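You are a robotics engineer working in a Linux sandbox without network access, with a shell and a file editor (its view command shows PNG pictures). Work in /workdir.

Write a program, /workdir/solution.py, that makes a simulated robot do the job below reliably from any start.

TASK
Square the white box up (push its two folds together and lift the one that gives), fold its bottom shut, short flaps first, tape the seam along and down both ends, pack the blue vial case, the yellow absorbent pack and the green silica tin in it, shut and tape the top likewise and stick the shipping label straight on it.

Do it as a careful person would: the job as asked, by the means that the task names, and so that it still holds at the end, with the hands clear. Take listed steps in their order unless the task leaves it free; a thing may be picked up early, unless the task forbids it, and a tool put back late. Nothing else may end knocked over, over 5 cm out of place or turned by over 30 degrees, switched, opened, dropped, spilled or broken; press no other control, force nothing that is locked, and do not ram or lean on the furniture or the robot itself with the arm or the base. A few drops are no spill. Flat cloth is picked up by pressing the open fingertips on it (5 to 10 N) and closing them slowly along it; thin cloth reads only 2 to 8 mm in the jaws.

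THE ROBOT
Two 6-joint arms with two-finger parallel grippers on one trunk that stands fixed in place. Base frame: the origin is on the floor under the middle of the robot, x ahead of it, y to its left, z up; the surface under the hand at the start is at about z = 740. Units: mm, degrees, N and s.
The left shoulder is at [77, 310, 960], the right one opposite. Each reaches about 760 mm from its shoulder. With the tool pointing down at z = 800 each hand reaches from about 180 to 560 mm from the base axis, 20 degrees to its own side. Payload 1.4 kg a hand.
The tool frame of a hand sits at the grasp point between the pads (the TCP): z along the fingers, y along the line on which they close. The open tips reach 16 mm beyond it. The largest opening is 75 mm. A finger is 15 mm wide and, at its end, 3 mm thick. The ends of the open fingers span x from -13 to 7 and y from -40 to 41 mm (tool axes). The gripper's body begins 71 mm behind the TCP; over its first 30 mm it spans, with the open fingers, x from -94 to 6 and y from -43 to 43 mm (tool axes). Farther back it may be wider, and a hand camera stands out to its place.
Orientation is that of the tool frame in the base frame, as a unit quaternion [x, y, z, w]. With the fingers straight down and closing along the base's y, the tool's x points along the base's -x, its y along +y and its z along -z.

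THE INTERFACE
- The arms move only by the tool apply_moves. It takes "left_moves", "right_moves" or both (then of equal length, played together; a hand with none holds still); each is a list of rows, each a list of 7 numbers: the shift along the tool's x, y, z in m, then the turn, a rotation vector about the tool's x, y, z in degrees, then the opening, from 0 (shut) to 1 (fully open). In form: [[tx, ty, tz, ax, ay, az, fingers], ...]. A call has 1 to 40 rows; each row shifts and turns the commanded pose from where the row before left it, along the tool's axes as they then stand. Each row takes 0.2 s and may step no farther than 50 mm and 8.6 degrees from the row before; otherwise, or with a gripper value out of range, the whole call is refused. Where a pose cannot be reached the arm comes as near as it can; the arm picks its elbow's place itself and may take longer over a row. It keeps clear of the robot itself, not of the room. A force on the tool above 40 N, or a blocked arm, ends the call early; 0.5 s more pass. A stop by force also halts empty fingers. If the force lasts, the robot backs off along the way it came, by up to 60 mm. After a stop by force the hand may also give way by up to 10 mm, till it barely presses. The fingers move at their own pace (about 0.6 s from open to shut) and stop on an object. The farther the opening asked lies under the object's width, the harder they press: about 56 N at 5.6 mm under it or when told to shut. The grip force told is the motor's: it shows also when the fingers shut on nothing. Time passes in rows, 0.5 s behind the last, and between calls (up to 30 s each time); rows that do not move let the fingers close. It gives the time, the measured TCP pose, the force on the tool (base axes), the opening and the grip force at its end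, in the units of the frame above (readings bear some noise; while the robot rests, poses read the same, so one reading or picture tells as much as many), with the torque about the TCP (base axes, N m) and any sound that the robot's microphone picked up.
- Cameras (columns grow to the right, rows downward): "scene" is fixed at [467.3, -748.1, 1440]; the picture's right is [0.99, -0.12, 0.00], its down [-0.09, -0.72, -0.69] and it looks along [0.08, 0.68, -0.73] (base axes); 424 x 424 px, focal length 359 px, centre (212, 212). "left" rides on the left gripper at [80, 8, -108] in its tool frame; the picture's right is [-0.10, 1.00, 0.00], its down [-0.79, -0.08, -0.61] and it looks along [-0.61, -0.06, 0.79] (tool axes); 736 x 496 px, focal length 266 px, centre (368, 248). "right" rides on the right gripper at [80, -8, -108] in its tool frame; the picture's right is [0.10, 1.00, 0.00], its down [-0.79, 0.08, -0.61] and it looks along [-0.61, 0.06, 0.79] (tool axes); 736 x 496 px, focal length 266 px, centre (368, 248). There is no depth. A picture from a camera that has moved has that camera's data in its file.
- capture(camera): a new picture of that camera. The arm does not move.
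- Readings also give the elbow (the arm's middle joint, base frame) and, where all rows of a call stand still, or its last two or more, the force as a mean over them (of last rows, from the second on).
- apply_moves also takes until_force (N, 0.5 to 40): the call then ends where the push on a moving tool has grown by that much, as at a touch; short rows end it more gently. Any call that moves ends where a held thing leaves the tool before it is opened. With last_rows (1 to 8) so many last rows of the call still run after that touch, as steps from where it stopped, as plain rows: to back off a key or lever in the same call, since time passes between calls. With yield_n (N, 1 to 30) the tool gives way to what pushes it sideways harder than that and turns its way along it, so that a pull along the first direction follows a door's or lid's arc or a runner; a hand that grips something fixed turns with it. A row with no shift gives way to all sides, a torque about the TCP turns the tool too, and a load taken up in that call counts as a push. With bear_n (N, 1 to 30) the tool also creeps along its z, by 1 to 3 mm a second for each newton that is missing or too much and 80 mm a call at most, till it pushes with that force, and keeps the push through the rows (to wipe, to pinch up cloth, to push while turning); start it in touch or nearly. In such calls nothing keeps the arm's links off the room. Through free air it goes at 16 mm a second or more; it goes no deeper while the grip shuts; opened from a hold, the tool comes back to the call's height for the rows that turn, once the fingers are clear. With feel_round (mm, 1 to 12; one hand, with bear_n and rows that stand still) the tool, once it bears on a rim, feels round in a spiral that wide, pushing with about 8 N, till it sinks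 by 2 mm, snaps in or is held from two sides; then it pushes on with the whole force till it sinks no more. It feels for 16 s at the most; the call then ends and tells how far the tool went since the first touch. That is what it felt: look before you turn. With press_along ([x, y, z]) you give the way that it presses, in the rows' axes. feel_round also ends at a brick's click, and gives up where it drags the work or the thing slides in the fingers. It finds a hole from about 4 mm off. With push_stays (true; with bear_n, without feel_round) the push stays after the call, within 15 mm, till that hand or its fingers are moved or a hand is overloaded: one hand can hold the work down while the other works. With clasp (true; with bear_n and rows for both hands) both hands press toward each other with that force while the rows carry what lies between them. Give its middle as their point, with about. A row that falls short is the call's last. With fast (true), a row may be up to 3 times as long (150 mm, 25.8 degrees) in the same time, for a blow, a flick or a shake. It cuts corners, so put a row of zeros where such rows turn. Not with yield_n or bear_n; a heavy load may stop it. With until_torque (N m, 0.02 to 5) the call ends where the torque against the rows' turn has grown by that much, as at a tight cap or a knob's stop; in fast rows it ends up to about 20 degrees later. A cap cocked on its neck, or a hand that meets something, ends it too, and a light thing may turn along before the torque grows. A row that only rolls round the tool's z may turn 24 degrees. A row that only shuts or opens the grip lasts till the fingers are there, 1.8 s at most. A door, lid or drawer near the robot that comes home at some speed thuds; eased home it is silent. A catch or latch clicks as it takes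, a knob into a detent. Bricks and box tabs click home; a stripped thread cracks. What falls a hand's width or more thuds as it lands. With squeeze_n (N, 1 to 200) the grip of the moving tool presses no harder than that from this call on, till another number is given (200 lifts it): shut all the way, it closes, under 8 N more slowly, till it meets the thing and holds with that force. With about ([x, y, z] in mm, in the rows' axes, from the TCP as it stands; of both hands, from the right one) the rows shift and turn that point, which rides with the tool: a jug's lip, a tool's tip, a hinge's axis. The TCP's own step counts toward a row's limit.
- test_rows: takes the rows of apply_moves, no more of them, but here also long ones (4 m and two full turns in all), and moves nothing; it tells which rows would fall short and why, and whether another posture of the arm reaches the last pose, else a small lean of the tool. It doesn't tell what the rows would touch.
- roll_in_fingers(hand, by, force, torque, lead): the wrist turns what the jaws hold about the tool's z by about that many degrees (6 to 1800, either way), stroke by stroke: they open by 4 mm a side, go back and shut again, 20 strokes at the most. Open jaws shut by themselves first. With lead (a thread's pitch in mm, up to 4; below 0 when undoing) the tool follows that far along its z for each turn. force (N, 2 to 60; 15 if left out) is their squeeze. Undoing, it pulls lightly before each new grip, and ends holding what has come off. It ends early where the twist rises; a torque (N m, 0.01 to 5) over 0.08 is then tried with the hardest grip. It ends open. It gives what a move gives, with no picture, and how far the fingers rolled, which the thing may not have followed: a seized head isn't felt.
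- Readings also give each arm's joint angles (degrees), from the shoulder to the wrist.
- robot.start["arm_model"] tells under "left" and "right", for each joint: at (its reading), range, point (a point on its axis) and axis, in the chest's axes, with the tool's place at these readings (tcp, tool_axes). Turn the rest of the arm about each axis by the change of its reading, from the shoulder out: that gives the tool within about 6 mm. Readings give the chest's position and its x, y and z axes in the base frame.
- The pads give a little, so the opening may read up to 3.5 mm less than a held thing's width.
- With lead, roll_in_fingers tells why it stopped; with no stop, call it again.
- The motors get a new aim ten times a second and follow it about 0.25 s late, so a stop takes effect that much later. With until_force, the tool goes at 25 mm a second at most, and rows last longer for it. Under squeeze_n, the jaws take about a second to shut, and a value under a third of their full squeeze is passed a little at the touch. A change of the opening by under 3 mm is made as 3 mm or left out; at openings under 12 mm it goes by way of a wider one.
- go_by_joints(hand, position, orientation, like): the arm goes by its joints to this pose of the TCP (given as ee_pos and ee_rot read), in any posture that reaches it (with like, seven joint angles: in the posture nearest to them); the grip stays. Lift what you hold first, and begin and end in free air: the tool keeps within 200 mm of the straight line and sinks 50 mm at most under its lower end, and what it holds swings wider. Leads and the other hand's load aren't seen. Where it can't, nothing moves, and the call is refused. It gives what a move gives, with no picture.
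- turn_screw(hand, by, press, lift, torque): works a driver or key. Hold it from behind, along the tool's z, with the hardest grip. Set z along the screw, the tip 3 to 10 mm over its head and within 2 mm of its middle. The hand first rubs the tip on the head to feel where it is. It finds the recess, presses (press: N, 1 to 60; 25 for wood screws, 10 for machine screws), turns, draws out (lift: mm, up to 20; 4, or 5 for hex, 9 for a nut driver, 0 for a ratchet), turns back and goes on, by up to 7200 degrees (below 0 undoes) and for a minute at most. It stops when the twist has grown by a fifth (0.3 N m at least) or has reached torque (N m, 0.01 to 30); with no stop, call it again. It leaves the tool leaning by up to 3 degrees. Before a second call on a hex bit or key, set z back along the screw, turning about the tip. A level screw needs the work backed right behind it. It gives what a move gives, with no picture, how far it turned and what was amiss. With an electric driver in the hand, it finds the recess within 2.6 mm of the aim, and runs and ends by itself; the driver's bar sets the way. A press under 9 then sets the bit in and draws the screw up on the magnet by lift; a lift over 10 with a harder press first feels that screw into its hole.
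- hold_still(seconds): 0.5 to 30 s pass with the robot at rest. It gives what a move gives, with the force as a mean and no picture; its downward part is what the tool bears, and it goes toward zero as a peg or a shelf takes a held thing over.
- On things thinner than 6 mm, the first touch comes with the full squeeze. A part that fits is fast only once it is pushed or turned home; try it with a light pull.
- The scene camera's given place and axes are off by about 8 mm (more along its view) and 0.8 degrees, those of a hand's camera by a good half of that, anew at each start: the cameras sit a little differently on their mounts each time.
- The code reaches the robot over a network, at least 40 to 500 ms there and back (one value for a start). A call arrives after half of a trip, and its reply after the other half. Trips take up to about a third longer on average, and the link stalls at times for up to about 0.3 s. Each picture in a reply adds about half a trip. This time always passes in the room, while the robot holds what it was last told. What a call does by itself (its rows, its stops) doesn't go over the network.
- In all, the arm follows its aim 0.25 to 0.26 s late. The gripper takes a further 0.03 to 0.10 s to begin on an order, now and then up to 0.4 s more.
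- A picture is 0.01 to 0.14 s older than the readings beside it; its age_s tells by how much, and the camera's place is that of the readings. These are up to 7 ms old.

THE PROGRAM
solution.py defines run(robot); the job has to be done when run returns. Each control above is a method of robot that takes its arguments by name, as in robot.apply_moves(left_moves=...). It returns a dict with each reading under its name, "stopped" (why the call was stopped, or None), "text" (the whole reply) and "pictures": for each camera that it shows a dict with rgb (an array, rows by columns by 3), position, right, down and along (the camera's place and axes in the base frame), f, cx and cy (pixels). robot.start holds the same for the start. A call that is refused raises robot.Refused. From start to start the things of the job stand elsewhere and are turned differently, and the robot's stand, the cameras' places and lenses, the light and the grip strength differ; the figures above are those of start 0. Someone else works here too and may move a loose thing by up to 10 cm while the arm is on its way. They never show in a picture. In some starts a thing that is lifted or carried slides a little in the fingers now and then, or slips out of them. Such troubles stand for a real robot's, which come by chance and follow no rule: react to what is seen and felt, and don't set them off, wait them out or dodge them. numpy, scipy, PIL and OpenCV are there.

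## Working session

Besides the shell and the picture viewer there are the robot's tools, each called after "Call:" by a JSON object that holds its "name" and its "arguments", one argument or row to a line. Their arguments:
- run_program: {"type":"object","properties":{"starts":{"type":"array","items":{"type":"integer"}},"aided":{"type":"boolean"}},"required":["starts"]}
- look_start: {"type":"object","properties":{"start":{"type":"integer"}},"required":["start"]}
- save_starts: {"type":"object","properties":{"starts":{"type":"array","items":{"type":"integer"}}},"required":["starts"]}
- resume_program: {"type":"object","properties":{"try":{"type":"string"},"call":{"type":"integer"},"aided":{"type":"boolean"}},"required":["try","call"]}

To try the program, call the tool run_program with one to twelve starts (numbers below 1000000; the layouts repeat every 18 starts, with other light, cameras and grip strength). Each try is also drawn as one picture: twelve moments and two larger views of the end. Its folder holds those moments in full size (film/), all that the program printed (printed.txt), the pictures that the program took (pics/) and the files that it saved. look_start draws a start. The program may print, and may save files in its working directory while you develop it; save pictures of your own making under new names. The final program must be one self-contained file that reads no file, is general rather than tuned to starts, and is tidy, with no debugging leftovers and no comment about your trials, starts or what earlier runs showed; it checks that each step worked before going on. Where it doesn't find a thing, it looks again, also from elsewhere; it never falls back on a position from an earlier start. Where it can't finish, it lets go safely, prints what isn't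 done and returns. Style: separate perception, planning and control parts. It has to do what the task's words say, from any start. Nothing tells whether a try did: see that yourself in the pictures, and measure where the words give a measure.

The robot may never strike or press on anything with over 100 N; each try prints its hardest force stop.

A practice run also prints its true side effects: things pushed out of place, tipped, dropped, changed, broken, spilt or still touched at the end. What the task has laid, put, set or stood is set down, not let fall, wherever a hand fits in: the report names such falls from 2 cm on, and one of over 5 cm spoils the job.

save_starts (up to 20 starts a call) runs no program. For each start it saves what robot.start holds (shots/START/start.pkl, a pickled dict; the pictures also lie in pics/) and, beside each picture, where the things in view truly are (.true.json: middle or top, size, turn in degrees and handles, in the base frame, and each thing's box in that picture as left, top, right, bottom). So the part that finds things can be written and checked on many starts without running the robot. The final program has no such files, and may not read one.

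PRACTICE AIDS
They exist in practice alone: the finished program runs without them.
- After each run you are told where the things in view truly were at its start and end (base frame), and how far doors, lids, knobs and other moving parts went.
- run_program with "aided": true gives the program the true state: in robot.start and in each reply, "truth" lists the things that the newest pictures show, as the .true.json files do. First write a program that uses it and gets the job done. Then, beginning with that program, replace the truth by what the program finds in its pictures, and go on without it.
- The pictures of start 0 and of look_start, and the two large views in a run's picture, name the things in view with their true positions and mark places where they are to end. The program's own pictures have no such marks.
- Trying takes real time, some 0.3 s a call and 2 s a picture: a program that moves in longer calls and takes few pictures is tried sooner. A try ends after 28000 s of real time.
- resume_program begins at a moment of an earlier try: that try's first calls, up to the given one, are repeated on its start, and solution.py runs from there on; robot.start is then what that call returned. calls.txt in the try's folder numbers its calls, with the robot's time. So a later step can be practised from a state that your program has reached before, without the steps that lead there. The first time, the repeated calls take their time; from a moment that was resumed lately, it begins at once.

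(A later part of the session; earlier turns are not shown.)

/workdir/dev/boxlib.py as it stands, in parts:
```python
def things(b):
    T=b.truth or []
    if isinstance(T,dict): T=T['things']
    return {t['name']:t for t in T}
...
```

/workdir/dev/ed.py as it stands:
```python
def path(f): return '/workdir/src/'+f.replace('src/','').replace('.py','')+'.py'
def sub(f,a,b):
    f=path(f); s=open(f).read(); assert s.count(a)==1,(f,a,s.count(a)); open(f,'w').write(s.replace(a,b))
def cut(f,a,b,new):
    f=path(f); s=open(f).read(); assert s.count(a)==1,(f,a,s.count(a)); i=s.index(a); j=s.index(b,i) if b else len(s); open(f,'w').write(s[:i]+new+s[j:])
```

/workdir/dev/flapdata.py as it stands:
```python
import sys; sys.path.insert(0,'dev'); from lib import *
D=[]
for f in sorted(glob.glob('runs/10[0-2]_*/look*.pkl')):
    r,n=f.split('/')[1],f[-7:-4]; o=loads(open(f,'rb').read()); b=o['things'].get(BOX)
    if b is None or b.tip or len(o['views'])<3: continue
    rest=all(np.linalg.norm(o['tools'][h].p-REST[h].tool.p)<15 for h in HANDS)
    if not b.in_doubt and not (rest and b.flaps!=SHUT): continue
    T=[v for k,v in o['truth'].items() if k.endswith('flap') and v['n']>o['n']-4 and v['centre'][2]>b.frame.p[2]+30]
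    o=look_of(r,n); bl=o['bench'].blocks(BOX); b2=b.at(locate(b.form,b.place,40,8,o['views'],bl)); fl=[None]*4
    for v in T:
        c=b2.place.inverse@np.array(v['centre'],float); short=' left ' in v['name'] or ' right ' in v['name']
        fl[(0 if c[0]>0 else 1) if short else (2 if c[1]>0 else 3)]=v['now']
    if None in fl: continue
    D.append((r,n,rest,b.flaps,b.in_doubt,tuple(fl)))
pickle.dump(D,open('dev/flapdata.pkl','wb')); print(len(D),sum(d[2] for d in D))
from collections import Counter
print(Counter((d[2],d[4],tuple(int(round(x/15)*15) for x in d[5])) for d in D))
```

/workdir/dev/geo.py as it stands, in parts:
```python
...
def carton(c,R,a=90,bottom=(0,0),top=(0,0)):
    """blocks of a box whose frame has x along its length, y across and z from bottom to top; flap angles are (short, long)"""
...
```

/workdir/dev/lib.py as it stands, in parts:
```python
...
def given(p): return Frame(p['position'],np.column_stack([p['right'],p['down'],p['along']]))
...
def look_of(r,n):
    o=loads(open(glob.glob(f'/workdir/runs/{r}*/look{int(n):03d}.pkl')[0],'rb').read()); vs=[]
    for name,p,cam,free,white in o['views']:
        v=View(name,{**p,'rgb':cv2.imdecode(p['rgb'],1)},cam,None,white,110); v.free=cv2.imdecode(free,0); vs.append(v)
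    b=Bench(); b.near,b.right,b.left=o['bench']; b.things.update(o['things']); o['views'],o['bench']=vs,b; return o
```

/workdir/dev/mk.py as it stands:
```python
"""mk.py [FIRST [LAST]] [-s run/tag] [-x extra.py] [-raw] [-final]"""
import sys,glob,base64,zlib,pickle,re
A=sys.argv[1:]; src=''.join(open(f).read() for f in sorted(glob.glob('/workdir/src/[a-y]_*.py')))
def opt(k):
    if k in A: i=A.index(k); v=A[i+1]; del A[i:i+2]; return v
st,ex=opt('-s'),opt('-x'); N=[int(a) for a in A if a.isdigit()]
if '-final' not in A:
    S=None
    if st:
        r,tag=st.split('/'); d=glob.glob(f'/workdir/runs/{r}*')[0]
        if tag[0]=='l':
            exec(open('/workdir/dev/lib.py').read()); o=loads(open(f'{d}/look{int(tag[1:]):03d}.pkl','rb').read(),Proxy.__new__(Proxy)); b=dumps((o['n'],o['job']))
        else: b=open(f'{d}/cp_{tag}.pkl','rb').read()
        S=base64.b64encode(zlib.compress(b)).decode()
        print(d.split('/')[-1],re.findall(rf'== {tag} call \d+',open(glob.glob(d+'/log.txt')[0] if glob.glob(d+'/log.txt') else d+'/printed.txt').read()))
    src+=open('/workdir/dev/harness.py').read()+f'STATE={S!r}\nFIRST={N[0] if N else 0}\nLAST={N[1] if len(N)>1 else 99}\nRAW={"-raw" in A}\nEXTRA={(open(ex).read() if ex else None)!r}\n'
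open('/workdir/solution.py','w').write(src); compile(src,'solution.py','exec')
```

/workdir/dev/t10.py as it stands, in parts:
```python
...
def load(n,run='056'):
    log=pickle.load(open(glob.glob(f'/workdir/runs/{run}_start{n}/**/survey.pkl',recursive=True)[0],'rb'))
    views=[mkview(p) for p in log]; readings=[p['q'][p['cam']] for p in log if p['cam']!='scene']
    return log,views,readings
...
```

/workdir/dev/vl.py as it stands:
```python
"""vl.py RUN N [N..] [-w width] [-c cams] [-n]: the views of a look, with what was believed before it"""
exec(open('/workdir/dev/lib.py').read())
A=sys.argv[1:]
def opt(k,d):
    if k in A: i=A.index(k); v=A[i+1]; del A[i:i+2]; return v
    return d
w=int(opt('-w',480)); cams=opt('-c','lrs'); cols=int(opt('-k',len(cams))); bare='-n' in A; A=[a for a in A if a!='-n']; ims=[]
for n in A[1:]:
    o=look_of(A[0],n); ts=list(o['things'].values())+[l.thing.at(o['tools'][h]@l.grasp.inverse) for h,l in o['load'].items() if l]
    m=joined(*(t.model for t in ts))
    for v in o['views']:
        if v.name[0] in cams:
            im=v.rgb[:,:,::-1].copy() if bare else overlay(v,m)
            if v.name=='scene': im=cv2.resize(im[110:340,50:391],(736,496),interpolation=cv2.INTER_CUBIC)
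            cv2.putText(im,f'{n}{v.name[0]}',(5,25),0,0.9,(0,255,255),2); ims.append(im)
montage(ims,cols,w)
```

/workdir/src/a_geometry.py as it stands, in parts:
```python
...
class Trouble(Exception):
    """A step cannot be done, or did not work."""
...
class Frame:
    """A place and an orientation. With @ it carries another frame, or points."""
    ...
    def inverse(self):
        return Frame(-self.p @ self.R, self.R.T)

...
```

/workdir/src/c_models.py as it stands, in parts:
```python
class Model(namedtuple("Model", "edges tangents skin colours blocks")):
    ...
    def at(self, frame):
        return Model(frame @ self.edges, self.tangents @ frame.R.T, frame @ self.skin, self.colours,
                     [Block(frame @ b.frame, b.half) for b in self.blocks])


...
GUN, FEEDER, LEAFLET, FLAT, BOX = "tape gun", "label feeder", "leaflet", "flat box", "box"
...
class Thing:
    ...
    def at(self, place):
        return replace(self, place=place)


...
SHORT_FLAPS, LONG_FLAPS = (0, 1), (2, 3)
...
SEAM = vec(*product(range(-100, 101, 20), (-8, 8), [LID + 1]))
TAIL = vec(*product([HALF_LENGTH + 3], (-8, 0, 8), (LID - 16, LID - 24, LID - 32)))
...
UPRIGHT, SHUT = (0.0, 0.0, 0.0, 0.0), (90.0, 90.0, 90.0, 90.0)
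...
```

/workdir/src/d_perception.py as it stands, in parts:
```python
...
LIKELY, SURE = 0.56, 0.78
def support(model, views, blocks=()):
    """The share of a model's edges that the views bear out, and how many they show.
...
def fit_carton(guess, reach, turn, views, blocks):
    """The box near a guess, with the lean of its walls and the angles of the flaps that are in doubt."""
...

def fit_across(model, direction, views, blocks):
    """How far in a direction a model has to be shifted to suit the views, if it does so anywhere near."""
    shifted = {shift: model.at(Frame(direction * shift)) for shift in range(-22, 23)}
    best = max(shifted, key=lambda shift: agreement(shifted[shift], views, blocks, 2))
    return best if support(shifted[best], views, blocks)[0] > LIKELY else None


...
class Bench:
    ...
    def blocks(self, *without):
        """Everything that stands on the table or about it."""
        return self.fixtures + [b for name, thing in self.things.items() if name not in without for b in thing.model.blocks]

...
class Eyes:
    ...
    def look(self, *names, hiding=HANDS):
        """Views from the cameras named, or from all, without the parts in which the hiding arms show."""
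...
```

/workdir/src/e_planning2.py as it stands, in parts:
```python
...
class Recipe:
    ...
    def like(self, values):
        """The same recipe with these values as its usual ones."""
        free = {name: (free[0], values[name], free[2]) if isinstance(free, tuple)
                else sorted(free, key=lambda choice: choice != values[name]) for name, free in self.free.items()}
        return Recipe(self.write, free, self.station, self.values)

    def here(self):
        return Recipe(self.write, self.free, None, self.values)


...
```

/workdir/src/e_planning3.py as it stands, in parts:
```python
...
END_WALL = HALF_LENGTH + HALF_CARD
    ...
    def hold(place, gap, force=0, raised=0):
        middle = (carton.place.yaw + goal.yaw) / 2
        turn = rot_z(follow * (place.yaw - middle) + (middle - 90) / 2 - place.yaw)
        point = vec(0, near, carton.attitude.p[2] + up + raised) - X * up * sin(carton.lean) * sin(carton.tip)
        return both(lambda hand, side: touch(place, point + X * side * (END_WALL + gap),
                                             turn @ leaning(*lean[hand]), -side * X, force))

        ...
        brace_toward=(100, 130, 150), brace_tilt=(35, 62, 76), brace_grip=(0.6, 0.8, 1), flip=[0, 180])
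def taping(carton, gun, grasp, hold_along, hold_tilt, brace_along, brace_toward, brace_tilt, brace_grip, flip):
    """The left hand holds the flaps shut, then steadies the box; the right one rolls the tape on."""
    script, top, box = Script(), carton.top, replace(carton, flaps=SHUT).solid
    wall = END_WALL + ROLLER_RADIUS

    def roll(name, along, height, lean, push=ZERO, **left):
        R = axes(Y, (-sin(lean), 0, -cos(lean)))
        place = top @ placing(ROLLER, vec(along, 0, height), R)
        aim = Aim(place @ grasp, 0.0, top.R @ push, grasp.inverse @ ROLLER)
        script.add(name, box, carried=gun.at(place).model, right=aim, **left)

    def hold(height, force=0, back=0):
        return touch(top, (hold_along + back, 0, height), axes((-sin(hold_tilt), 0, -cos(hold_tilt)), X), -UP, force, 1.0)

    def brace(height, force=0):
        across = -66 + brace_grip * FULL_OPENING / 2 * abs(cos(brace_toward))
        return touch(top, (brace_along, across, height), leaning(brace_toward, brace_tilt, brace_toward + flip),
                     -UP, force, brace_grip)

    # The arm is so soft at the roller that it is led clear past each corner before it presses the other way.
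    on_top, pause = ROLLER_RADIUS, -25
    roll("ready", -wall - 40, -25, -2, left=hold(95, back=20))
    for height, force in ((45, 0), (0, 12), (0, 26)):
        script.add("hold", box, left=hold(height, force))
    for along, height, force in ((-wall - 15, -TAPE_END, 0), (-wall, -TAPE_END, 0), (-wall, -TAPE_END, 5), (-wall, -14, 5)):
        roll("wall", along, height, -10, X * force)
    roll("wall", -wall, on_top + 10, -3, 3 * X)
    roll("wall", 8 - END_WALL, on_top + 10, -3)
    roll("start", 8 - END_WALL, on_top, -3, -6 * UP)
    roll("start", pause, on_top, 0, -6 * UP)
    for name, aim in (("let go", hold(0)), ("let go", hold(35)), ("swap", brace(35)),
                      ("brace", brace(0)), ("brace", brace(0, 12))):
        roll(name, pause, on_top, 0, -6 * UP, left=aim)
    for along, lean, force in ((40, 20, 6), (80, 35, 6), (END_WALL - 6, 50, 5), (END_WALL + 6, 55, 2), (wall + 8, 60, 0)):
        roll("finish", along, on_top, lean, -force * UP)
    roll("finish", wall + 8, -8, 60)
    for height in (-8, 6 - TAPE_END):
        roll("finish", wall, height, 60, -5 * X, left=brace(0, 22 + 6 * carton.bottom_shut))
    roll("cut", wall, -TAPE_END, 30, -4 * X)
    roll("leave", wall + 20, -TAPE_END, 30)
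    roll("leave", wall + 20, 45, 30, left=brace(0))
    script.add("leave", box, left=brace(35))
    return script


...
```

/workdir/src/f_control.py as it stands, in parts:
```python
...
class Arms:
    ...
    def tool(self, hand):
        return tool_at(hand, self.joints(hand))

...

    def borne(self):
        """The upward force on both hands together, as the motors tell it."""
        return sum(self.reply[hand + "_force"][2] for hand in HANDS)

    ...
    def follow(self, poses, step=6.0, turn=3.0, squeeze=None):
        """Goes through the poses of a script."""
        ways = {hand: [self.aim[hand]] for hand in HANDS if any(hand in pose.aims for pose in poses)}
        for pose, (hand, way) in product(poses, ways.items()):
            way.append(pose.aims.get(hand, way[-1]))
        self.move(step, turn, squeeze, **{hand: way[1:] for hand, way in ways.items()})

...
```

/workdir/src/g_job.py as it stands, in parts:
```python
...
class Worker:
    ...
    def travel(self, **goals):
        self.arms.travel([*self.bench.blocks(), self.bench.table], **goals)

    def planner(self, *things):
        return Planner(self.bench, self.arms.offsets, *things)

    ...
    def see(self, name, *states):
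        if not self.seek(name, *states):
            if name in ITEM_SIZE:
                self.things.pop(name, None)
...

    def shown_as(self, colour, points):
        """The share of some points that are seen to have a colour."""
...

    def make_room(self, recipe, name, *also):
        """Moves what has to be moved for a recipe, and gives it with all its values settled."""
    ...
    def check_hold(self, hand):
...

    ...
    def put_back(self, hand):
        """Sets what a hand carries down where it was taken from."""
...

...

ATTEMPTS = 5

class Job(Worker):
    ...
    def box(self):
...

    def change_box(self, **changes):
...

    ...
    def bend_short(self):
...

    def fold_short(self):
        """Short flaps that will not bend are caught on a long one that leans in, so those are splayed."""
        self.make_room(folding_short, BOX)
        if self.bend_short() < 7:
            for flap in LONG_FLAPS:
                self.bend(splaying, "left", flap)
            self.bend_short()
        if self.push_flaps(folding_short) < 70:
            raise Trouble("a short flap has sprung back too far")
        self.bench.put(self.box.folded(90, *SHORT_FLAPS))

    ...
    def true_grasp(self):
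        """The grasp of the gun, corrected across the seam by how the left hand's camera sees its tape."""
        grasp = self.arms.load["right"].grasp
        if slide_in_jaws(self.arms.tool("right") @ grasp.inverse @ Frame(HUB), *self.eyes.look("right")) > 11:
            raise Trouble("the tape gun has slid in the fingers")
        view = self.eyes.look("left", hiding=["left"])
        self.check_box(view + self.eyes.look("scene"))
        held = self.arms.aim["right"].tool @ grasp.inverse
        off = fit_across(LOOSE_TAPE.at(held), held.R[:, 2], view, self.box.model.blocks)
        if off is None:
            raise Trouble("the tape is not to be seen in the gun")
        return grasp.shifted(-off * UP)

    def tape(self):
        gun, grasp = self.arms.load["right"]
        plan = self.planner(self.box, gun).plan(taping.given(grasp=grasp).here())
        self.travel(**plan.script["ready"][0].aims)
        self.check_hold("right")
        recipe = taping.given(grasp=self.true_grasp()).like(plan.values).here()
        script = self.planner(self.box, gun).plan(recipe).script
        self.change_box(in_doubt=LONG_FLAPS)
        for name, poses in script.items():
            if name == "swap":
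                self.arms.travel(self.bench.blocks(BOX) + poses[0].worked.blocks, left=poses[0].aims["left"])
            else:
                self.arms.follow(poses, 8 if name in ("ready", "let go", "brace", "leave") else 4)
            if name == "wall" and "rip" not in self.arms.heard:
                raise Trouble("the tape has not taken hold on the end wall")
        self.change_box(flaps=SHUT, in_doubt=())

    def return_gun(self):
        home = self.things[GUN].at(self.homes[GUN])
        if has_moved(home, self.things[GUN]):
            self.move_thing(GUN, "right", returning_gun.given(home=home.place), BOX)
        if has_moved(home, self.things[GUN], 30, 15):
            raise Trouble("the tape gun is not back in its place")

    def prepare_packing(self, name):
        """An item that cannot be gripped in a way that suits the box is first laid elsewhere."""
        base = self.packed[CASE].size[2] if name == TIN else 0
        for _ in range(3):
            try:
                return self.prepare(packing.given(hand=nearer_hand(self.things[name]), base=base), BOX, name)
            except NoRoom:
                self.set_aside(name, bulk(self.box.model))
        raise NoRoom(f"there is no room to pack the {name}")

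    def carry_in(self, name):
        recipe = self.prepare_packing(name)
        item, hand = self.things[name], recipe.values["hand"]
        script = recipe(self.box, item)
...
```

View /workdir/v/a.png

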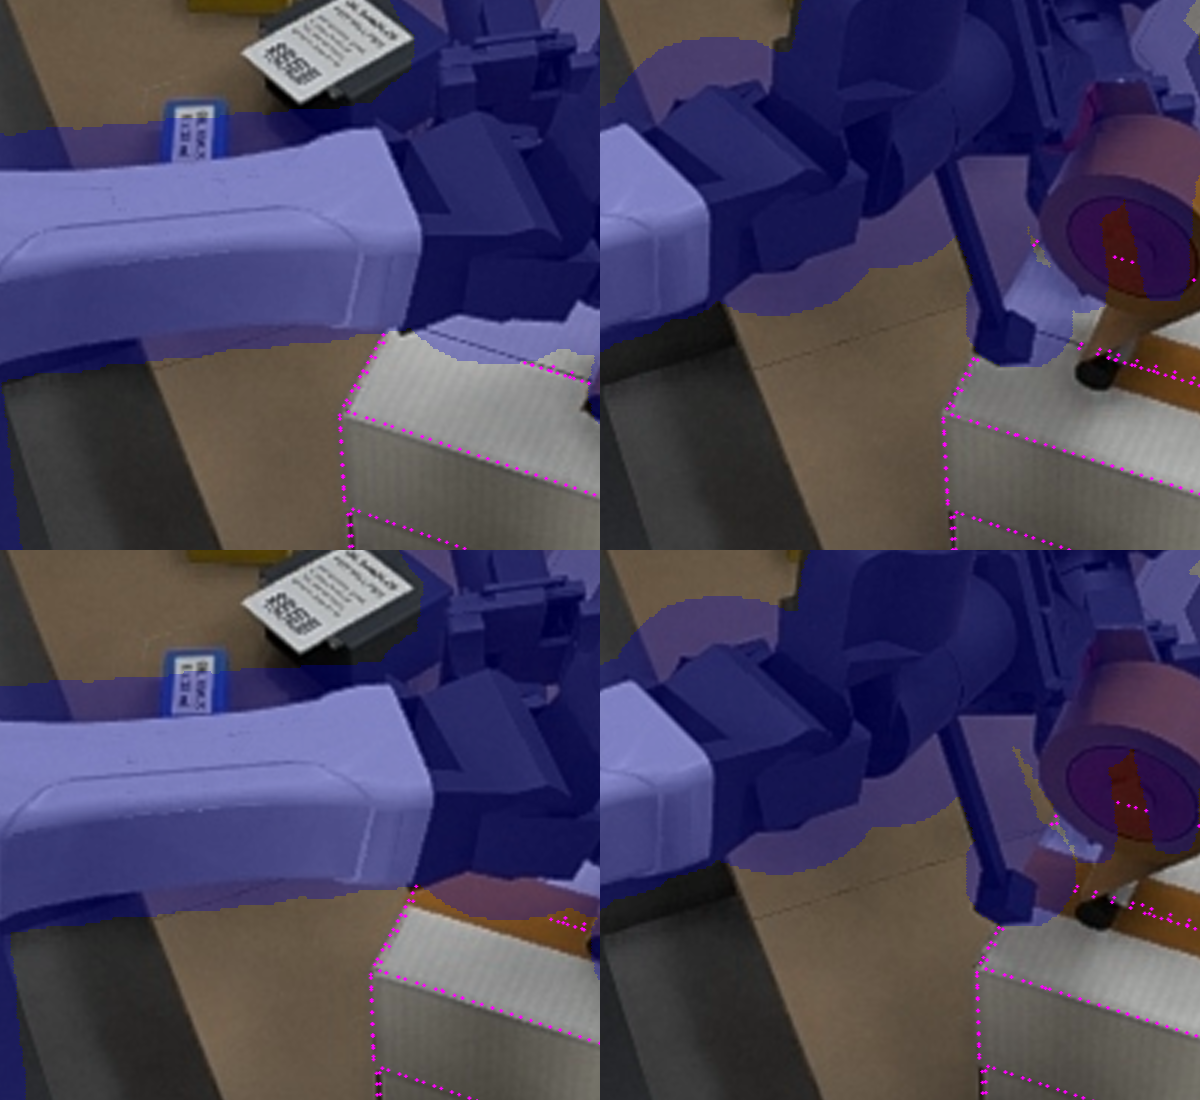

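```bash
cd /workdir && sed -n '/^class Recipe/,/^class Planner/p' src/e_planning2.py; grep -n "slide_in\|A try\|==\|heard" runs/104_start37/log.txt | sed -n 1,60p | cut -c1-160
```

```text
class Recipe:
    """Writes a script for things from free values: ranges as (least, usual, most), choices as lists."""

    def __init__(self, write, free, station=None, values=()):
        self.write, self.free, self.station, self.values = write, free, station, dict(values)

    def __call__(self, *things, **values):
        usual = {name: free[0] if isinstance(free, list) else free[1] for name, free in self.free.items()}
        return self.write(*things, **{**usual, **self.values, **values})

    def given(self, **values):
        """The same recipe with these values settled."""
        free = {name: free for name, free in self.free.items() if name not in values}
        return Recipe(self.write, free, self.station, {**self.values, **values})

    def like(self, values):
        """The same recipe with these values as its usual ones."""
        free = {name: (free[0], values[name], free[2]) if isinstance(free, tuple)
                else sorted(free, key=lambda choice: choice != values[name]) for name, free in self.free.items()}
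        return Recipe(self.write, free, self.station, self.values)

    def here(self):
        return Recipe(self.write, self.free, None, self.values)


def recipe(station=None, **free):
    """A station holds the ranges of x, y and yaw within which the thing may be shifted first."""
    return lambda write: Recipe(write, free, station)


def bulk(model):
    return balls((model.edges[::2], 2.0), (model.skin[::3], 2.0))


def shortfall(room, wanted):
    return 10 * np.maximum(1 - np.asarray(room) / wanted, 0)


class Planner:
1:== 0 call 0 t=0
3:== 1 call 29 t=51
11:== 2 call 64 t=146
20:== 3 call 99 t=219
31:== 4 call 131 t=292
55:  [200] slide_in_jaws 9.858464402668803
59:  [205] heard rip stopped None
60:  [206] heard rip stopped None
61:  [207] heard rip stopped None
62:  [212] heard rip, rip stopped None
63:  [214] heard rip stopped None
64:  [215] heard rip, rip stopped None
65:  [217] heard snap stopped None
68:A try failed, as the tape does not cover the seam.
69:== r229 call 229 t=539
80:  [263] slide_in_jaws 13.661246504772802
81:A try failed, as the tape gun has slid in the fingers.
82:== r263 call 263 t=612
89:  [288] slide_in_jaws 2.7724986358796433
93:  [293] heard rip, rip stopped None
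94:  [295] heard rip, rip, rip stopped None
95:  [300] heard snap stopped None
98:A try failed, as the tape does not cover the seam.
99:== r318 call 318 t=760
106:  [341] slide_in_jaws 3.798774220757915
110:  [346] heard rip, rip stopped None
111:  [348] heard rip, rip, rip, rip stopped None
112:  [351] heard rip stopped None
113:  [353] heard snap stopped None
114:  [355] heard rip, snap stopped None
117:A try failed, as the tape does not cover the seam.
118:== r371 call 371 t=901
125:  [393] heard thud stopped stopped in row 33 (right hand): the held thing left the tool; the commanded pose is now the measured one
126:A try failed, as a move was stopped: stopped in row 33 (right hand): the held thing left the tool; the commanded pose is now the measured one.
128:== err call 395 t=954
```

```bash
cd /workdir && for r in runs/10[0134]_start*; do echo -n "$r: "; grep -h "slide_in_jaws" $r/log.txt | awk '{printf "%.1f ", $3}'; echo -n " | lag: "; grep " tape " $r/moves.txt | grep "ask \[0 0 -6\]" | grep -v " l at" | sed 's/.*off \[\([^]]*\)\].*/\1/' | awk '{printf "%.0f ", sqrt($1*$1+$2*$2+$3*$3)}'; echo; done; python dev/flapdata.py 2>&1 | tail -3; for r in runs/10[0134]_start*; do echo -n "${r:5}: "; grep -E "box \(" $r/log.txt | grep -E "(rb|lb|rt|lt)1[0-9]" | grep -v "\[0,0,\|\[12,0\|\[1[0-9],0," | sed 's/.*\[\([-0-9]*,[-0-9]*\),.*T (.*wall[0-9]* \(.*\) [0-9]*s/\1/' | uniq | tr '\n' ' '; echo; done
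```

```text
runs/100_start0: 2.0 1.3  | lag: 6 8 
runs/100_start1: 2.7 5.3  | lag: 11 12 
runs/100_start2: 3.4 8.1 2.6  | lag: 20 13 
runs/100_start3: 2.3 3.4  | lag: 13 13 
runs/100_start4: 2.6 2.8  | lag: 8 8 
runs/100_start6: 1.7 1.7  | lag: 9 11 
runs/101_start25: 12.6 5.6 3.5  | lag: 17 10 
runs/101_start27: 2.0 1.7  | lag: 10 6 
runs/101_start28: 3.0  | lag: 16 
runs/101_start29: 3.3 2.8  | lag: 14 10 
runs/101_start31: 8.6 3.6  | lag: 17 14 
runs/101_start32: 1.4 1.8  | lag: 13 13 
runs/101_start33: 1.7 2.5  | lag: 14 14 
runs/101_start34: 1.4 1.9  | lag: 13 17 
runs/103_start28: 2.4  | lag: 12 
runs/104_start23:  | lag: 
runs/104_start26: 3.8 7.5 7.3 3.1 2.8  | lag: 14 16 18 15 12 
runs/104_start28: 3.0 2.4 3.3  | lag: 14 14 
runs/104_start30: 5.7 6.3  | lag: 10 6 
runs/104_start35: 1.5 0.8  | lag: 14 11 
runs/104_start36: 1.6 2.3  | lag: 9 12 
runs/104_start37: 9.9 13.7 2.8 3.8  | lag: 87 14 19 
runs/104_start38: 3.1 0.9  | lag: 14 8 
202 79
Counter({(False, (0,), (15, 0, 0, 0)): 27, (False, (1,), (15, 15, 0, 0)): 27, (False, (3,), (90, 90, 30, 30)): 27, (True, (2, 3), (90, 90, 45, 45)): 27, (False, (2,), (90, 90, 30, 0)): 25, (True, (0, 1), (90, 90, 0, 0)): 23, (True, (), (0, 0, 0, 0)): 8, (False, (2,), (0, 30, 0, 0)): 5, (True, (0, 1), (75, 90, 0, 0)): 4, (False, (1,), (0, 0, 0, 0)): 4, (True, (0, 1), (0, 0, 0, 0)): 4, (True, (2, 3), (0, 30, 0, 0)): 4, (True, (), (0, 30, 0, 0)): 4, (False, (0,), (0, 0, 0, 0)): 3, (True, (), (90, 90, 45, 45)): 2, (False, (2,), (75, 90, 30, 0)): 2, (True, (1,), (0, 0, 0, 0)): 1, (False, (2,), (0, 0, 0, 0)): 1, (False, (3,), (0, 0, 0, 0)): 1, (True, (1,), (0, 15, 0, 0)): 1, (True, (0, 1), (0, 30, 0, 0)): 1, (False, (3,), (0, 30, 0, 0)): 1})
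100_start0: 14,24 15,16 
100_start1: 15,16 20,0 20,18 
100_start2: 12,17 13,21 
100_start3: 16,16 14,20 
100_start4: 14,13 12,20 
100_start6: 11,17 15,20 
101_start25: 13,16 15,17 
101_start27: 14,21 12,17 
101_start28: 13,17 
101_start29: 13,17 13,18 
101_start31: 8,0 8,19 13,16 
101_start32: 14,19 13,17 
101_start33: 21,0 21,17 13,20 
101_start34: 14,17 14,19 
103_start28: 12,2 14,17 
104_start23: 13,7 11,16 7,11 14,9 
104_start26: 6,9 22,9 14,17 
104_start28: 13,20 13,-1 13,16 
104_start30: 9,15 14,17 
104_start35: 10,11 13,16 
104_start36: 15,14 14,17 
104_start37: 14,17 
104_start38: 12,16 14,17 
```

```bash
cd /workdir && cat > dev/t.py <<'E'
from ed import *
sub('e_planning3.py','left=brace(0, 22 + 6 * carton.bottom_shut))','left=brace(0, 28 if carton.bottom_shut else 17))')
sub('e_planning3.py','''brace_tilt, brace_grip, flip):
    """The left hand holds the flaps shut, then steadies the box; the right one rolls the tape on."""
''','''brace_tilt, brace_grip, flip,
           clearance=10):
    """The left hand holds the flaps shut, then steadies the box; the right one rolls the tape on.

    A box that stands on its open flaps is steadied lightly, as it sways under a load.
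    """
''')
sub('e_planning3.py','''    roll("wall", -wall, on_top + 10, -3, 3 * X)
    roll("wall", 8 - END_WALL, on_top + 10, -3)
''','''    roll("corner", -wall, on_top + clearance, -3, 3 * X)
    roll("corner", 8 - END_WALL, on_top + clearance, -3)
''')
sub('g_job.py','ATTEMPTS = 5','ATTEMPTS = 7')
sub('g_job.py','''        """Short flaps that will not bend are caught on a long one that leans in, so those are splayed."""
        self.make_room(folding_short, BOX)
        if self.bend_short() < 7:
''','''        """The long flaps on which the box has stood may lean in and catch the short ones; they are then splayed."""
        self.make_room(folding_short, BOX)
        if self.bend_short() < 7 and self.box.bottom_shut:
''')
sub('g_job.py','*self.eyes.look("right")) > 11:','*self.eyes.look("right")) > 8:')
cut('g_job.py','    def tape(self):','    def return_gun(self):','''    def tape(self):
        gun, grasp = self.arms.load["right"]
        plan = self.planner(self.box, gun).plan(taping.given(grasp=grasp).here())
        self.travel(**plan.script["ready"][0].aims)
        self.check_hold("right")
        recipe = taping.given(grasp=self.true_grasp()).like(plan.values).here()
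        recipe = recipe.given(**self.planner(self.box, gun).plan(recipe).values)
        self.change_box(in_doubt=LONG_FLAPS)
        self.start_tape(partial(recipe, self.box, gun))
        self.finish_tape(recipe(crept(self.box, self.eyes.look("scene"), self.bench.blocks(BOX)), gun))
        self.change_box(flaps=SHUT, in_doubt=())

    def start_tape(self, script_of):
        """Runs the tape up the first end wall and far enough along the seam to hold the flaps, and changes the hold."""
        script = script_of()
        self.arms.follow(script["ready"], 8)
        self.arms.follow(script["hold"], 4)
        self.arms.follow(script["wall"], 4)
        if "rip" not in self.arms.heard:
            raise Trouble("the tape has not taken hold on the end wall")
        for clearance in (10, 22, 34):
            self.arms.follow(script_of(clearance=clearance)["corner"] + script["start"], 4)
            if self.arms.lag("right") < 45:
                break
        else:
            raise Trouble("the roller is caught on the edge of the box")
        self.arms.follow(script["let go"], 8)
        swap = script["swap"][0]
        self.arms.travel(self.bench.blocks(BOX) + swap.worked.blocks, left=swap.aims["left"])
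        self.arms.follow(script["brace"], 8)

    def finish_tape(self, script):
        self.arms.follow(script["finish"], 4)
        self.arms.follow(script["cut"], 4)
        self.arms.follow(script["leave"], 8)

''')
sub('f_control.py','''    def borne(self):''','''    def lag(self, hand):
        """How far the working point of a hand is from its aim."""
        aim = self.aim[hand]
        return np.linalg.norm(self.tool(hand) @ aim.at - aim.tool @ aim.at)

    def borne(self):''')
sub('d_perception.py','''def fit_across(model''','''def crept(carton, views, blocks):
    """A box that is being held shut, where the views show that it has crept to along its length."""
    seen = fit_carton(replace(carton, flaps=SHUT, in_doubt=()), 0, 0, views, blocks)
    along = (carton.place.inverse @ seen.place.p)[0] * (support(seen.model, views, blocks)[0] > LIKELY)
    return carton.at(carton.place @ Frame((along, 0, 0)))


def fit_across(model''')
E
PYTHONPATH=dev python dev/t.py; grep -n "def cut" -A8 dev/ed.py; sed -n '/def tape/,/def return_gun/p' src/g_job.py | tail -8
cat > dev/t2.py <<'E'
import sys,glob,re
sys.path.insert(0,'dev')
from lib import *
for r in ('109_','110_'):
    for f in sorted(glob.glob(f'runs/{r}*/look*.pkl'))[3:9]:
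        n=int(re.findall(r'look(\d+)',f)[0]); o=look_of(r,n); b=o['bench']; box=b.things[BOX]
        T=o['truth']; F=np.array(T['white box']['centre'],float); B=np.array(T['white box back wall']['centre'],float)
        print(r,n,box.place.inverse@crept(box,o['views'],b.blocks(BOX)).place.p,'true',(box.place.inverse@((F+B)/2))[:2])
E
export OMP_NUM_THREADS=1; python dev/t2.py
```

```text
4:def cut(f,a,b,new):
5-    f=path(f); s=open(f).read(); assert s.count(a)==1,(f,a,s.count(a)); i=s.index(a); j=s.index(b,i) if b else len(s); open(f,'w').write(s[:i]+new+s[j:])
        self.arms.follow(script["brace"], 8)

    def finish_tape(self, script):
        self.arms.follow(script["finish"], 4)
        self.arms.follow(script["cut"], 4)
        self.arms.follow(script["leave"], 8)

    def return_gun(self):
109_ 263 [ 0.2 -0.   0. ] true [-5.4 12. ]
109_ 265 [ 0.5 -0.   0. ] true [-5.4 12. ]
109_ 267 [-1.1  0.   0. ] true [-5.4 12. ]
109_ 269 [0.6 0.  0. ] true [-5.4 12. ]
109_ 271 [ 1. -0.  0.] true [-5.4 12. ]
109_ 273 [-0.4  0.   0. ] true [-5.4 10.6]
110_ 421 [-4.9  0.   0. ] true [-10.9  11.7]
110_ 423 [-4.3  0.   0. ] true [-11.3  11.3]
110_ 425 [-12.6   0.    0. ] true [-20.1  12.1]
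110_ 427 [-11.2   0.    0. ] true [-20.1  12.1]
110_ 429 [-11.8   0.    0. ] true [-20.5  11.1]
110_ 431 [-13.9   0.    0. ] true [-20.3   7.9]
```

```bash
cd /workdir && cat > dev/t.py <<'E'
from ed import *
cut('g_job.py','        self.arms.follow(script["wall"], 4)','        self.arms.follow(script["let go"], 8)','''        self.arms.follow(script["wall"] + script["corner"], 4)
        if "rip" not in self.arms.heard:
            raise Trouble("the tape has not taken hold on the end wall")
        self.arms.follow(script["start"], 4)
        for clearance in (24, 38, None):
            if self.arms.lag("right") < 45:
                break
            if not clearance:
                raise Trouble("the roller is caught on the edge of the box")
            self.arms.follow(script_of(clearance=clearance)["corner"] + script["start"], 4)
''')
E
PYTHONPATH=dev python dev/t.py; sed -n 50,60p runs/104_start37/log.txt | cut -c1-200; ls runs/104_start37/look19* runs/104_start37/look20*
cat > dev/x1.py <<'E'
J=JOB
_s=slide_in_jaws
slide_in_jaws=lambda *a:min(_s(*a),1)
J.tape(); J.put_back('right'); J.see(GUN); b=J.see(BOX).frame
print(J.shown_as('orange',b@SEAM),J.shown_as('orange',b@TAIL))
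E
python dev/mk.py 99 99 -s 104_start37/l200 -x dev/x1.py
```

```text
 taping  w3.3 2s  xtures/0@finish21=3
 taking_gun  w0.0 0s  
  [191] pe gun (517,-422,62) T (517,-418,62) z769 0s
  [195] pe gun (519,-421,62) T (517,-418,62) z769 0s
 taping  w3.3 2s  xtures/0@finish21=3
  [200] slide_in_jaws 9.858464402668803
  [202] box (497,-166,134) tip0 lean1 [90,90,45,46] T (493,-164,134) z866 tip180 wall88 bb47 rb88 lb88 fb48 1s
  [202] fit_across -6
 taping  w4.1 1s  xtures/0@finish21=4
  [205] heard rip stopped None
  [206] heard rip stopped None
runs/104_start37/look191.pkl
runs/104_start37/look195.pkl
runs/104_start37/look200.pkl
runs/104_start37/look201.pkl
runs/104_start37/look202.pkl
104_start37 []
```

Call:
{"name": "resume_program", "arguments": {
  "try": "104_start37",
  "call": 200,
  "aided": true
}}

```text
start 37: the program ran to its end; ended at 547 s after 35 calls; force stops 0; side effects: none; picture: runs/111_start37/film.png
truly, at the start (base frame, mm): white box middle [521.0, 4.0, 742.0], turned -98.0 degrees; blue vial case middle [455.0, 374.0, 759.0], turned 42.0 degrees; white box inside top [477.0, 10.0, 818.0], turned -98.0 degrees; yellow absorbent pack middle [450.0, 214.0, 755.0], turned -142.0 degrees; green silica tin middle [444.0, -349.0, 758.0], turned -124.0 degrees; shipping label middle [738.0, 274.0, 815.0], turned -89.0 degrees; white box back bottom flap middle [413.0, -132.0, 751.0], turned to 0.0 degrees (shut 90.0, open 0.0); white box left bottom flap middle [442.0, 50.0, 748.0], turned to 0.0 degrees (shut 90.0, open 0.0); white box right bottom flap middle [412.0, -168.0, 744.0], turned to -0.0 degrees (shut 90.0, open 0.0); white box front bottom flap middle [433.0, 16.0, 742.0], turned to 0.0 degrees (shut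 90.0, open 0.0); white box left wall middle [526.0, 39.0, 748.0], turned to 2.0 degrees (shut 90.0, open 0.0); white box back wall middle [501.0, -144.0, 751.0], turned to 178.0 degrees (shut 90.0, open 0.0); white box right wall middle [496.0, -179.0, 744.0], turned to 2.0 degrees (shut 90.0, open 0.0); white box left top flap middle [610.0, 27.0, 748.0], turned to 0.0 degrees (shut 90.0, open 0.0); white box back top flap middle [589.0, -156.0, 751.0], turned to 0.0 degrees (shut 90.0, open 0.0); white box right top flap middle [580.0, -191.0, 744.0], turned to -0.0 degrees (shut 90.0, open 0.0)
truly, at the end (base frame, mm): white box middle [438.0, -217.0, 866.0], turned -45.0 degrees; blue vial case middle [455.0, 374.0, 759.0], turned 42.0 degrees; white box inside top [492.0, -163.0, 911.0], turned -45.0 degrees; yellow absorbent pack middle [410.0, 497.0, 755.0], turned -126.0 degrees; green silica tin middle [444.0, -349.0, 758.0], turned -124.0 degrees; shipping label middle [738.0, 274.0, 815.0], turned -89.0 degrees; red tape gun middle [513.0, -448.0, 769.0], turned 63.0 degrees; white box right wall middle [573.0, -243.0, 866.0], turned to 88.5 degrees (shut 90.0, open 0.0); white box right top flap middle [573.0, -243.0, 782.0], turned to 0.2 degrees (shut 90.0, open 0.0); white box front top flap middle [438.0, -217.0, 778.0], turned to 0.9 degrees (shut 90.0, open 0.0); white box right bottom flap middle [546.0, -216.0, 913.0], turned to 90.0 degrees (shut 90.0, open 0.0); white box front bottom flap middle [465.0, -190.0, 917.0], turned to 90.3 degrees (shut 90.0, open 0.0); white box left wall middle [415.0, -85.0, 866.0], turned to 88.5 degrees (shut 90.0, open 0.0); white box left bottom flap middle [441.0, -113.0, 913.0], turned to 90.0 degrees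 (shut 90.0, open 0.0); white box left top flap middle [415.0, -85.0, 782.0], turned to 0.8 degrees (shut 90.0, open 0.0); white box back bottom flap middle [522.0, -138.0, 917.0], turned to 90.3 degrees (shut 90.0, open 0.0)
truly, parts that move: white box back bottom flap turns from 90 (shut) to 0 (open) degrees: 0 at the start, -1.4 to 90.3 on the way, 90.3 at the end; white box left bottom flap turns from 90 (shut) to 0 (open) degrees: 0 at the start, 0 to 150.7 on the way, 90 at the end; white box right bottom flap turns from 90 (shut) to 0 (open) degrees: -0 at the start, -0.7 to 135.6 on the way, 90 at the end; white box front bottom flap turns from 90 (shut) to 0 (open) degrees: 0 at the start, -0.4 to 90.3 on the way, 90.3 at the end; white box left wall turns from 90 (shut) to 0 (open) degrees: 2 at the start, 2 to 89.9 on the way, 88.5 at the end; white box back wall turns from 90 (shut) to 0 (open) degrees: 178 at the start, 90.1 to 178 on the way, 91.5 at the end; white box right wall turns from 90 (shut) to 0 (open) degrees: 2 at the start, 2 to 89.9 on the way, 88.5 at the end; white box left top flap turns from 90 (shut) to 0 (open) degrees: 0 at the start, 0 to 1.4 on the way, 0.8 at the end
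 taping  w3.3 2s  arms@finish21=3 xtures/0@finish21=3
  [202] slide_in_jaws 3.0488104071187863
  [204] box (496,-167,134) tip0 lean0 [90,90,45,46] T (493,-164,134) z866 tip180 wall88 lb88 fb48 bb47 rb88 1s
  [204] fit_across -2
 taping  w4.3 2s  arms@finish21=4 xtures/0@finish21=4
  [207] heard rip, rip stopped None
  [209] heard rip, rip, rip, rip stopped None
  [214] heard rip, rip, rip, rip, rip stopped None
  [215] heard rip, rip, rip stopped None
  [216] heard rip, rip stopped None
  [217] heard snap stopped None
  [226] pe gun (523,-415,63) T (522,-411,63) z769 0s
  [229] box (498,-165,135) tip0 lean0 [90,90,90,90] T (494,-166,136) z866 tip180 wall88 lb90 fb90 bb90 rb90 1s
1.0 1.0
== 99 call 235 t=542
END cpu 8
```

```bash
cd /workdir && cat > dev/x1.py <<'E'
J=JOB
taping.write=partial(taping.write,clearance=-6)
J.tape(); J.put_back('right'); J.see(GUN); b=J.see(BOX).frame
print(J.shown_as('orange',b@SEAM),J.shown_as('orange',b@TAIL))
E
python dev/mk.py 99 99 -s 104_start37/l200 -x dev/x1.py
```

```text
104_start37 []
```

Call:
{"name": "resume_program", "arguments": {
  "try": "104_start37",
  "call": 200,
  "aided": true
}}

```text
start 37: the program ran to its end; ended at 547 s after 35 calls; force stops 0; side effects: none; picture: runs/112_start37/film.png
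truly, at the start (base frame, mm): white box middle [521.0, 4.0, 742.0], turned -98.0 degrees; blue vial case middle [455.0, 374.0, 759.0], turned 42.0 degrees; white box inside top [477.0, 10.0, 818.0], turned -98.0 degrees; yellow absorbent pack middle [450.0, 214.0, 755.0], turned -142.0 degrees; green silica tin middle [444.0, -349.0, 758.0], turned -124.0 degrees; shipping label middle [738.0, 274.0, 815.0], turned -89.0 degrees; white box back bottom flap middle [413.0, -132.0, 751.0], turned to 0.0 degrees (shut 90.0, open 0.0); white box left bottom flap middle [442.0, 50.0, 748.0], turned to 0.0 degrees (shut 90.0, open 0.0); white box right bottom flap middle [412.0, -168.0, 744.0], turned to -0.0 degrees (shut 90.0, open 0.0); white box front bottom flap middle [433.0, 16.0, 742.0], turned to 0.0 degrees (shut 90.0, open 0.0); white box left wall middle [526.0, 39.0, 748.0], turned to 2.0 degrees (shut 90.0, open 0.0); white box back wall middle [501.0, -144.0, 751.0], turned to 178.0 degrees (shut 90.0, open 0.0); white box right wall middle [496.0, -179.0, 744.0], turned to 2.0 degrees (shut 90.0, open 0.0); white box left top flap middle [610.0, 27.0, 748.0], turned to 0.0 degrees (shut 90.0, open 0.0); white box back top flap middle [589.0, -156.0, 751.0], turned to 0.0 degrees (shut 90.0, open 0.0); white box right top flap middle [580.0, -191.0, 744.0], turned to -0.0 degrees (shut 90.0, open 0.0)
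truly, at the end (base frame, mm): white box middle [438.0, -217.0, 866.0], turned -45.0 degrees; blue vial case middle [455.0, 374.0, 759.0], turned 42.0 degrees; white box inside top [492.0, -163.0, 911.0], turned -45.0 degrees; yellow absorbent pack middle [410.0, 497.0, 755.0], turned -126.0 degrees; green silica tin middle [444.0, -349.0, 758.0], turned -124.0 degrees; shipping label middle [738.0, 274.0, 815.0], turned -89.0 degrees; red tape gun middle [511.0, -452.0, 769.0], turned 62.0 degrees; white box right wall middle [572.0, -243.0, 866.0], turned to 88.5 degrees (shut 90.0, open 0.0); white box right top flap middle [572.0, -243.0, 782.0], turned to 0.2 degrees (shut 90.0, open 0.0); white box front top flap middle [438.0, -216.0, 778.0], turned to 1.2 degrees (shut 90.0, open 0.0); white box right bottom flap middle [546.0, -216.0, 913.0], turned to 90.0 degrees (shut 90.0, open 0.0); white box front bottom flap middle [465.0, -190.0, 917.0], turned to 90.3 degrees (shut 90.0, open 0.0); white box left wall middle [415.0, -85.0, 866.0], turned to 88.5 degrees (shut 90.0, open 0.0); white box left bottom flap middle [441.0, -113.0, 913.0], turned to 90.0 degrees (shut 90.0, open 0.0); white box left top flap middle [415.0, -85.0, 782.0], turned to 0.8 degrees (shut 90.0, open 0.0); white box back bottom flap middle [522.0, -138.0, 917.0], turned to 90.3 degrees (shut 90.0, open 0.0)
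truly, parts that move: white box back bottom flap turns from 90 (shut) to 0 (open) degrees: 0 at the start, 0 to 90.3 on the way, 90.3 at the end; white box left bottom flap turns from 90 (shut) to 0 (open) degrees: 0 at the start, 0 to 90 on the way, 90 at the end; white box right bottom flap turns from 90 (shut) to 0 (open) degrees: -0 at the start, -0 to 90.1 on the way, 90 at the end; white box front bottom flap turns from 90 (shut) to 0 (open) degrees: 0 at the start, 0 to 90.3 on the way, 90.3 at the end; white box left wall turns from 90 (shut) to 0 (open) degrees: 2 at the start, 2 to 88.5 on the way, 88.5 at the end; white box back wall turns from 90 (shut) to 0 (open) degrees: 178 at the start, 91.5 to 178 on the way, 91.5 at the end; white box right wall turns from 90 (shut) to 0 (open) degrees: 2 at the start, 2 to 88.5 on the way, 88.5 at the end; white box left top flap turns from 90 (shut) to 0 (open) degrees: 0 at the start, 0 to 0.8 on the way, 0.8 at the end
 taping  w3.3 2s  arms@finish21=3 xtures/0@finish21=3
  [202] slide_in_jaws 3.1320506548236526
  [204] box (497,-167,134) tip0 lean0 [90,90,45,46] T (493,-164,134) z866 tip180 wall88 lb88 fb48 bb47 rb88 1s
  [204] fit_across -3
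 taping  w4.2 2s  arms@finish21=4 xtures/0@finish21=4
  [207] heard rip stopped None
  [209] heard rip, rip stopped None
  [214] heard rip, rip, rip, rip, rip stopped None
  [215] heard rip, rip, rip stopped None
  [216] heard rip, rip stopped None
  [217] heard snap stopped None
  [226] pe gun (521,-420,62) T (521,-415,62) z769 0s
  [229] box (498,-166,134) tip0 lean0 [90,90,90,90] T (494,-166,135) z866 tip180 wall88 lb90 fb90 bb90 rb90 1s
1.0 1.0
== 99 call 235 t=541
END cpu 8
```

```bash
cd /workdir && grep "start_tape" runs/112_start37/moves.txt | cut -c1-140; export OMP_NUM_THREADS=1; python dev/vl.py 112_start37 $(ls runs/112_start37/look* | tail -3 | sed 's/.*look//;s/.pkl//') -w 420 -c lrs -n
```

```text
205 start_tape 2r | l at [433 -100 1014] off [1.3 1.3 -1.6] 0d ask [0 0 0] push [0 0 1] F [-1 0 0] w 75.0 | r at [611 -287 894] off [-0.9 2.
206 start_tape 31r | l at [447 -115 919] off [-2. 3.8 -9.1] 2d ask [0 0 -26] push [-2 2 -20] F [0 1 25] w 74.3
208 start_tape 41r | r at [570 -243 925] off [15.2 -10.8 -0.7] 3d ask [0 0 0] push [-2 -1 6] F [6 -2 -2] w 21.8
209 start_tape 25r | r at [514 -185 931] off [18.1 -5. 3.3] 4d ask [0 0 -6] push [-4 -4 2] F [4 -2 6] w 21.8
210 start_tape 14r | l at [447 -115 954] off [2.3 -0.9 2.5] 1d ask [0 0 0] push [0 0 -1] F [-5 4 -2] w 75.0 | r at [514 -185 931] off [17.8 
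211 start_tape 13r | l at [503 -98 960] off [1.2 1.3 2.7] 1d ask [0 0 0] push [0 -4 0] F [-1 1 2] w 44.1
212 start_tape 9r | l at [503 -98 919] off [1.8 -0.4 -0.4] 0d ask [0 0 -12] push [0 1 -12] F [1 -1 13] w 44.1 | r at [514 -185 931] off [17.
```

View /workdir/v/a.png

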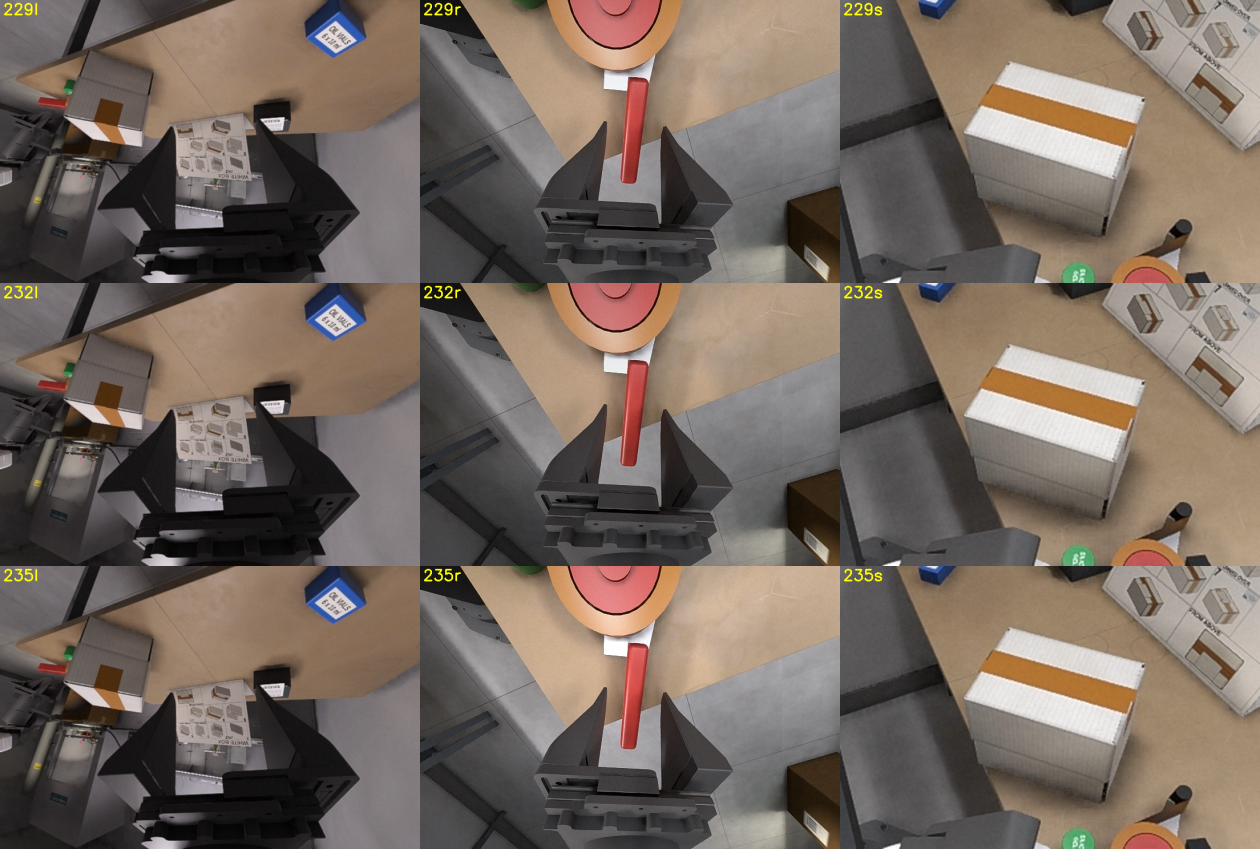

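```bash
cd /workdir && sed -i 's/clearance=-6/clearance=-18/' dev/x1.py; python dev/mk.py 99 99 -s 104_start37/l200 -x dev/x1.py
```

```text
104_start37 []
```

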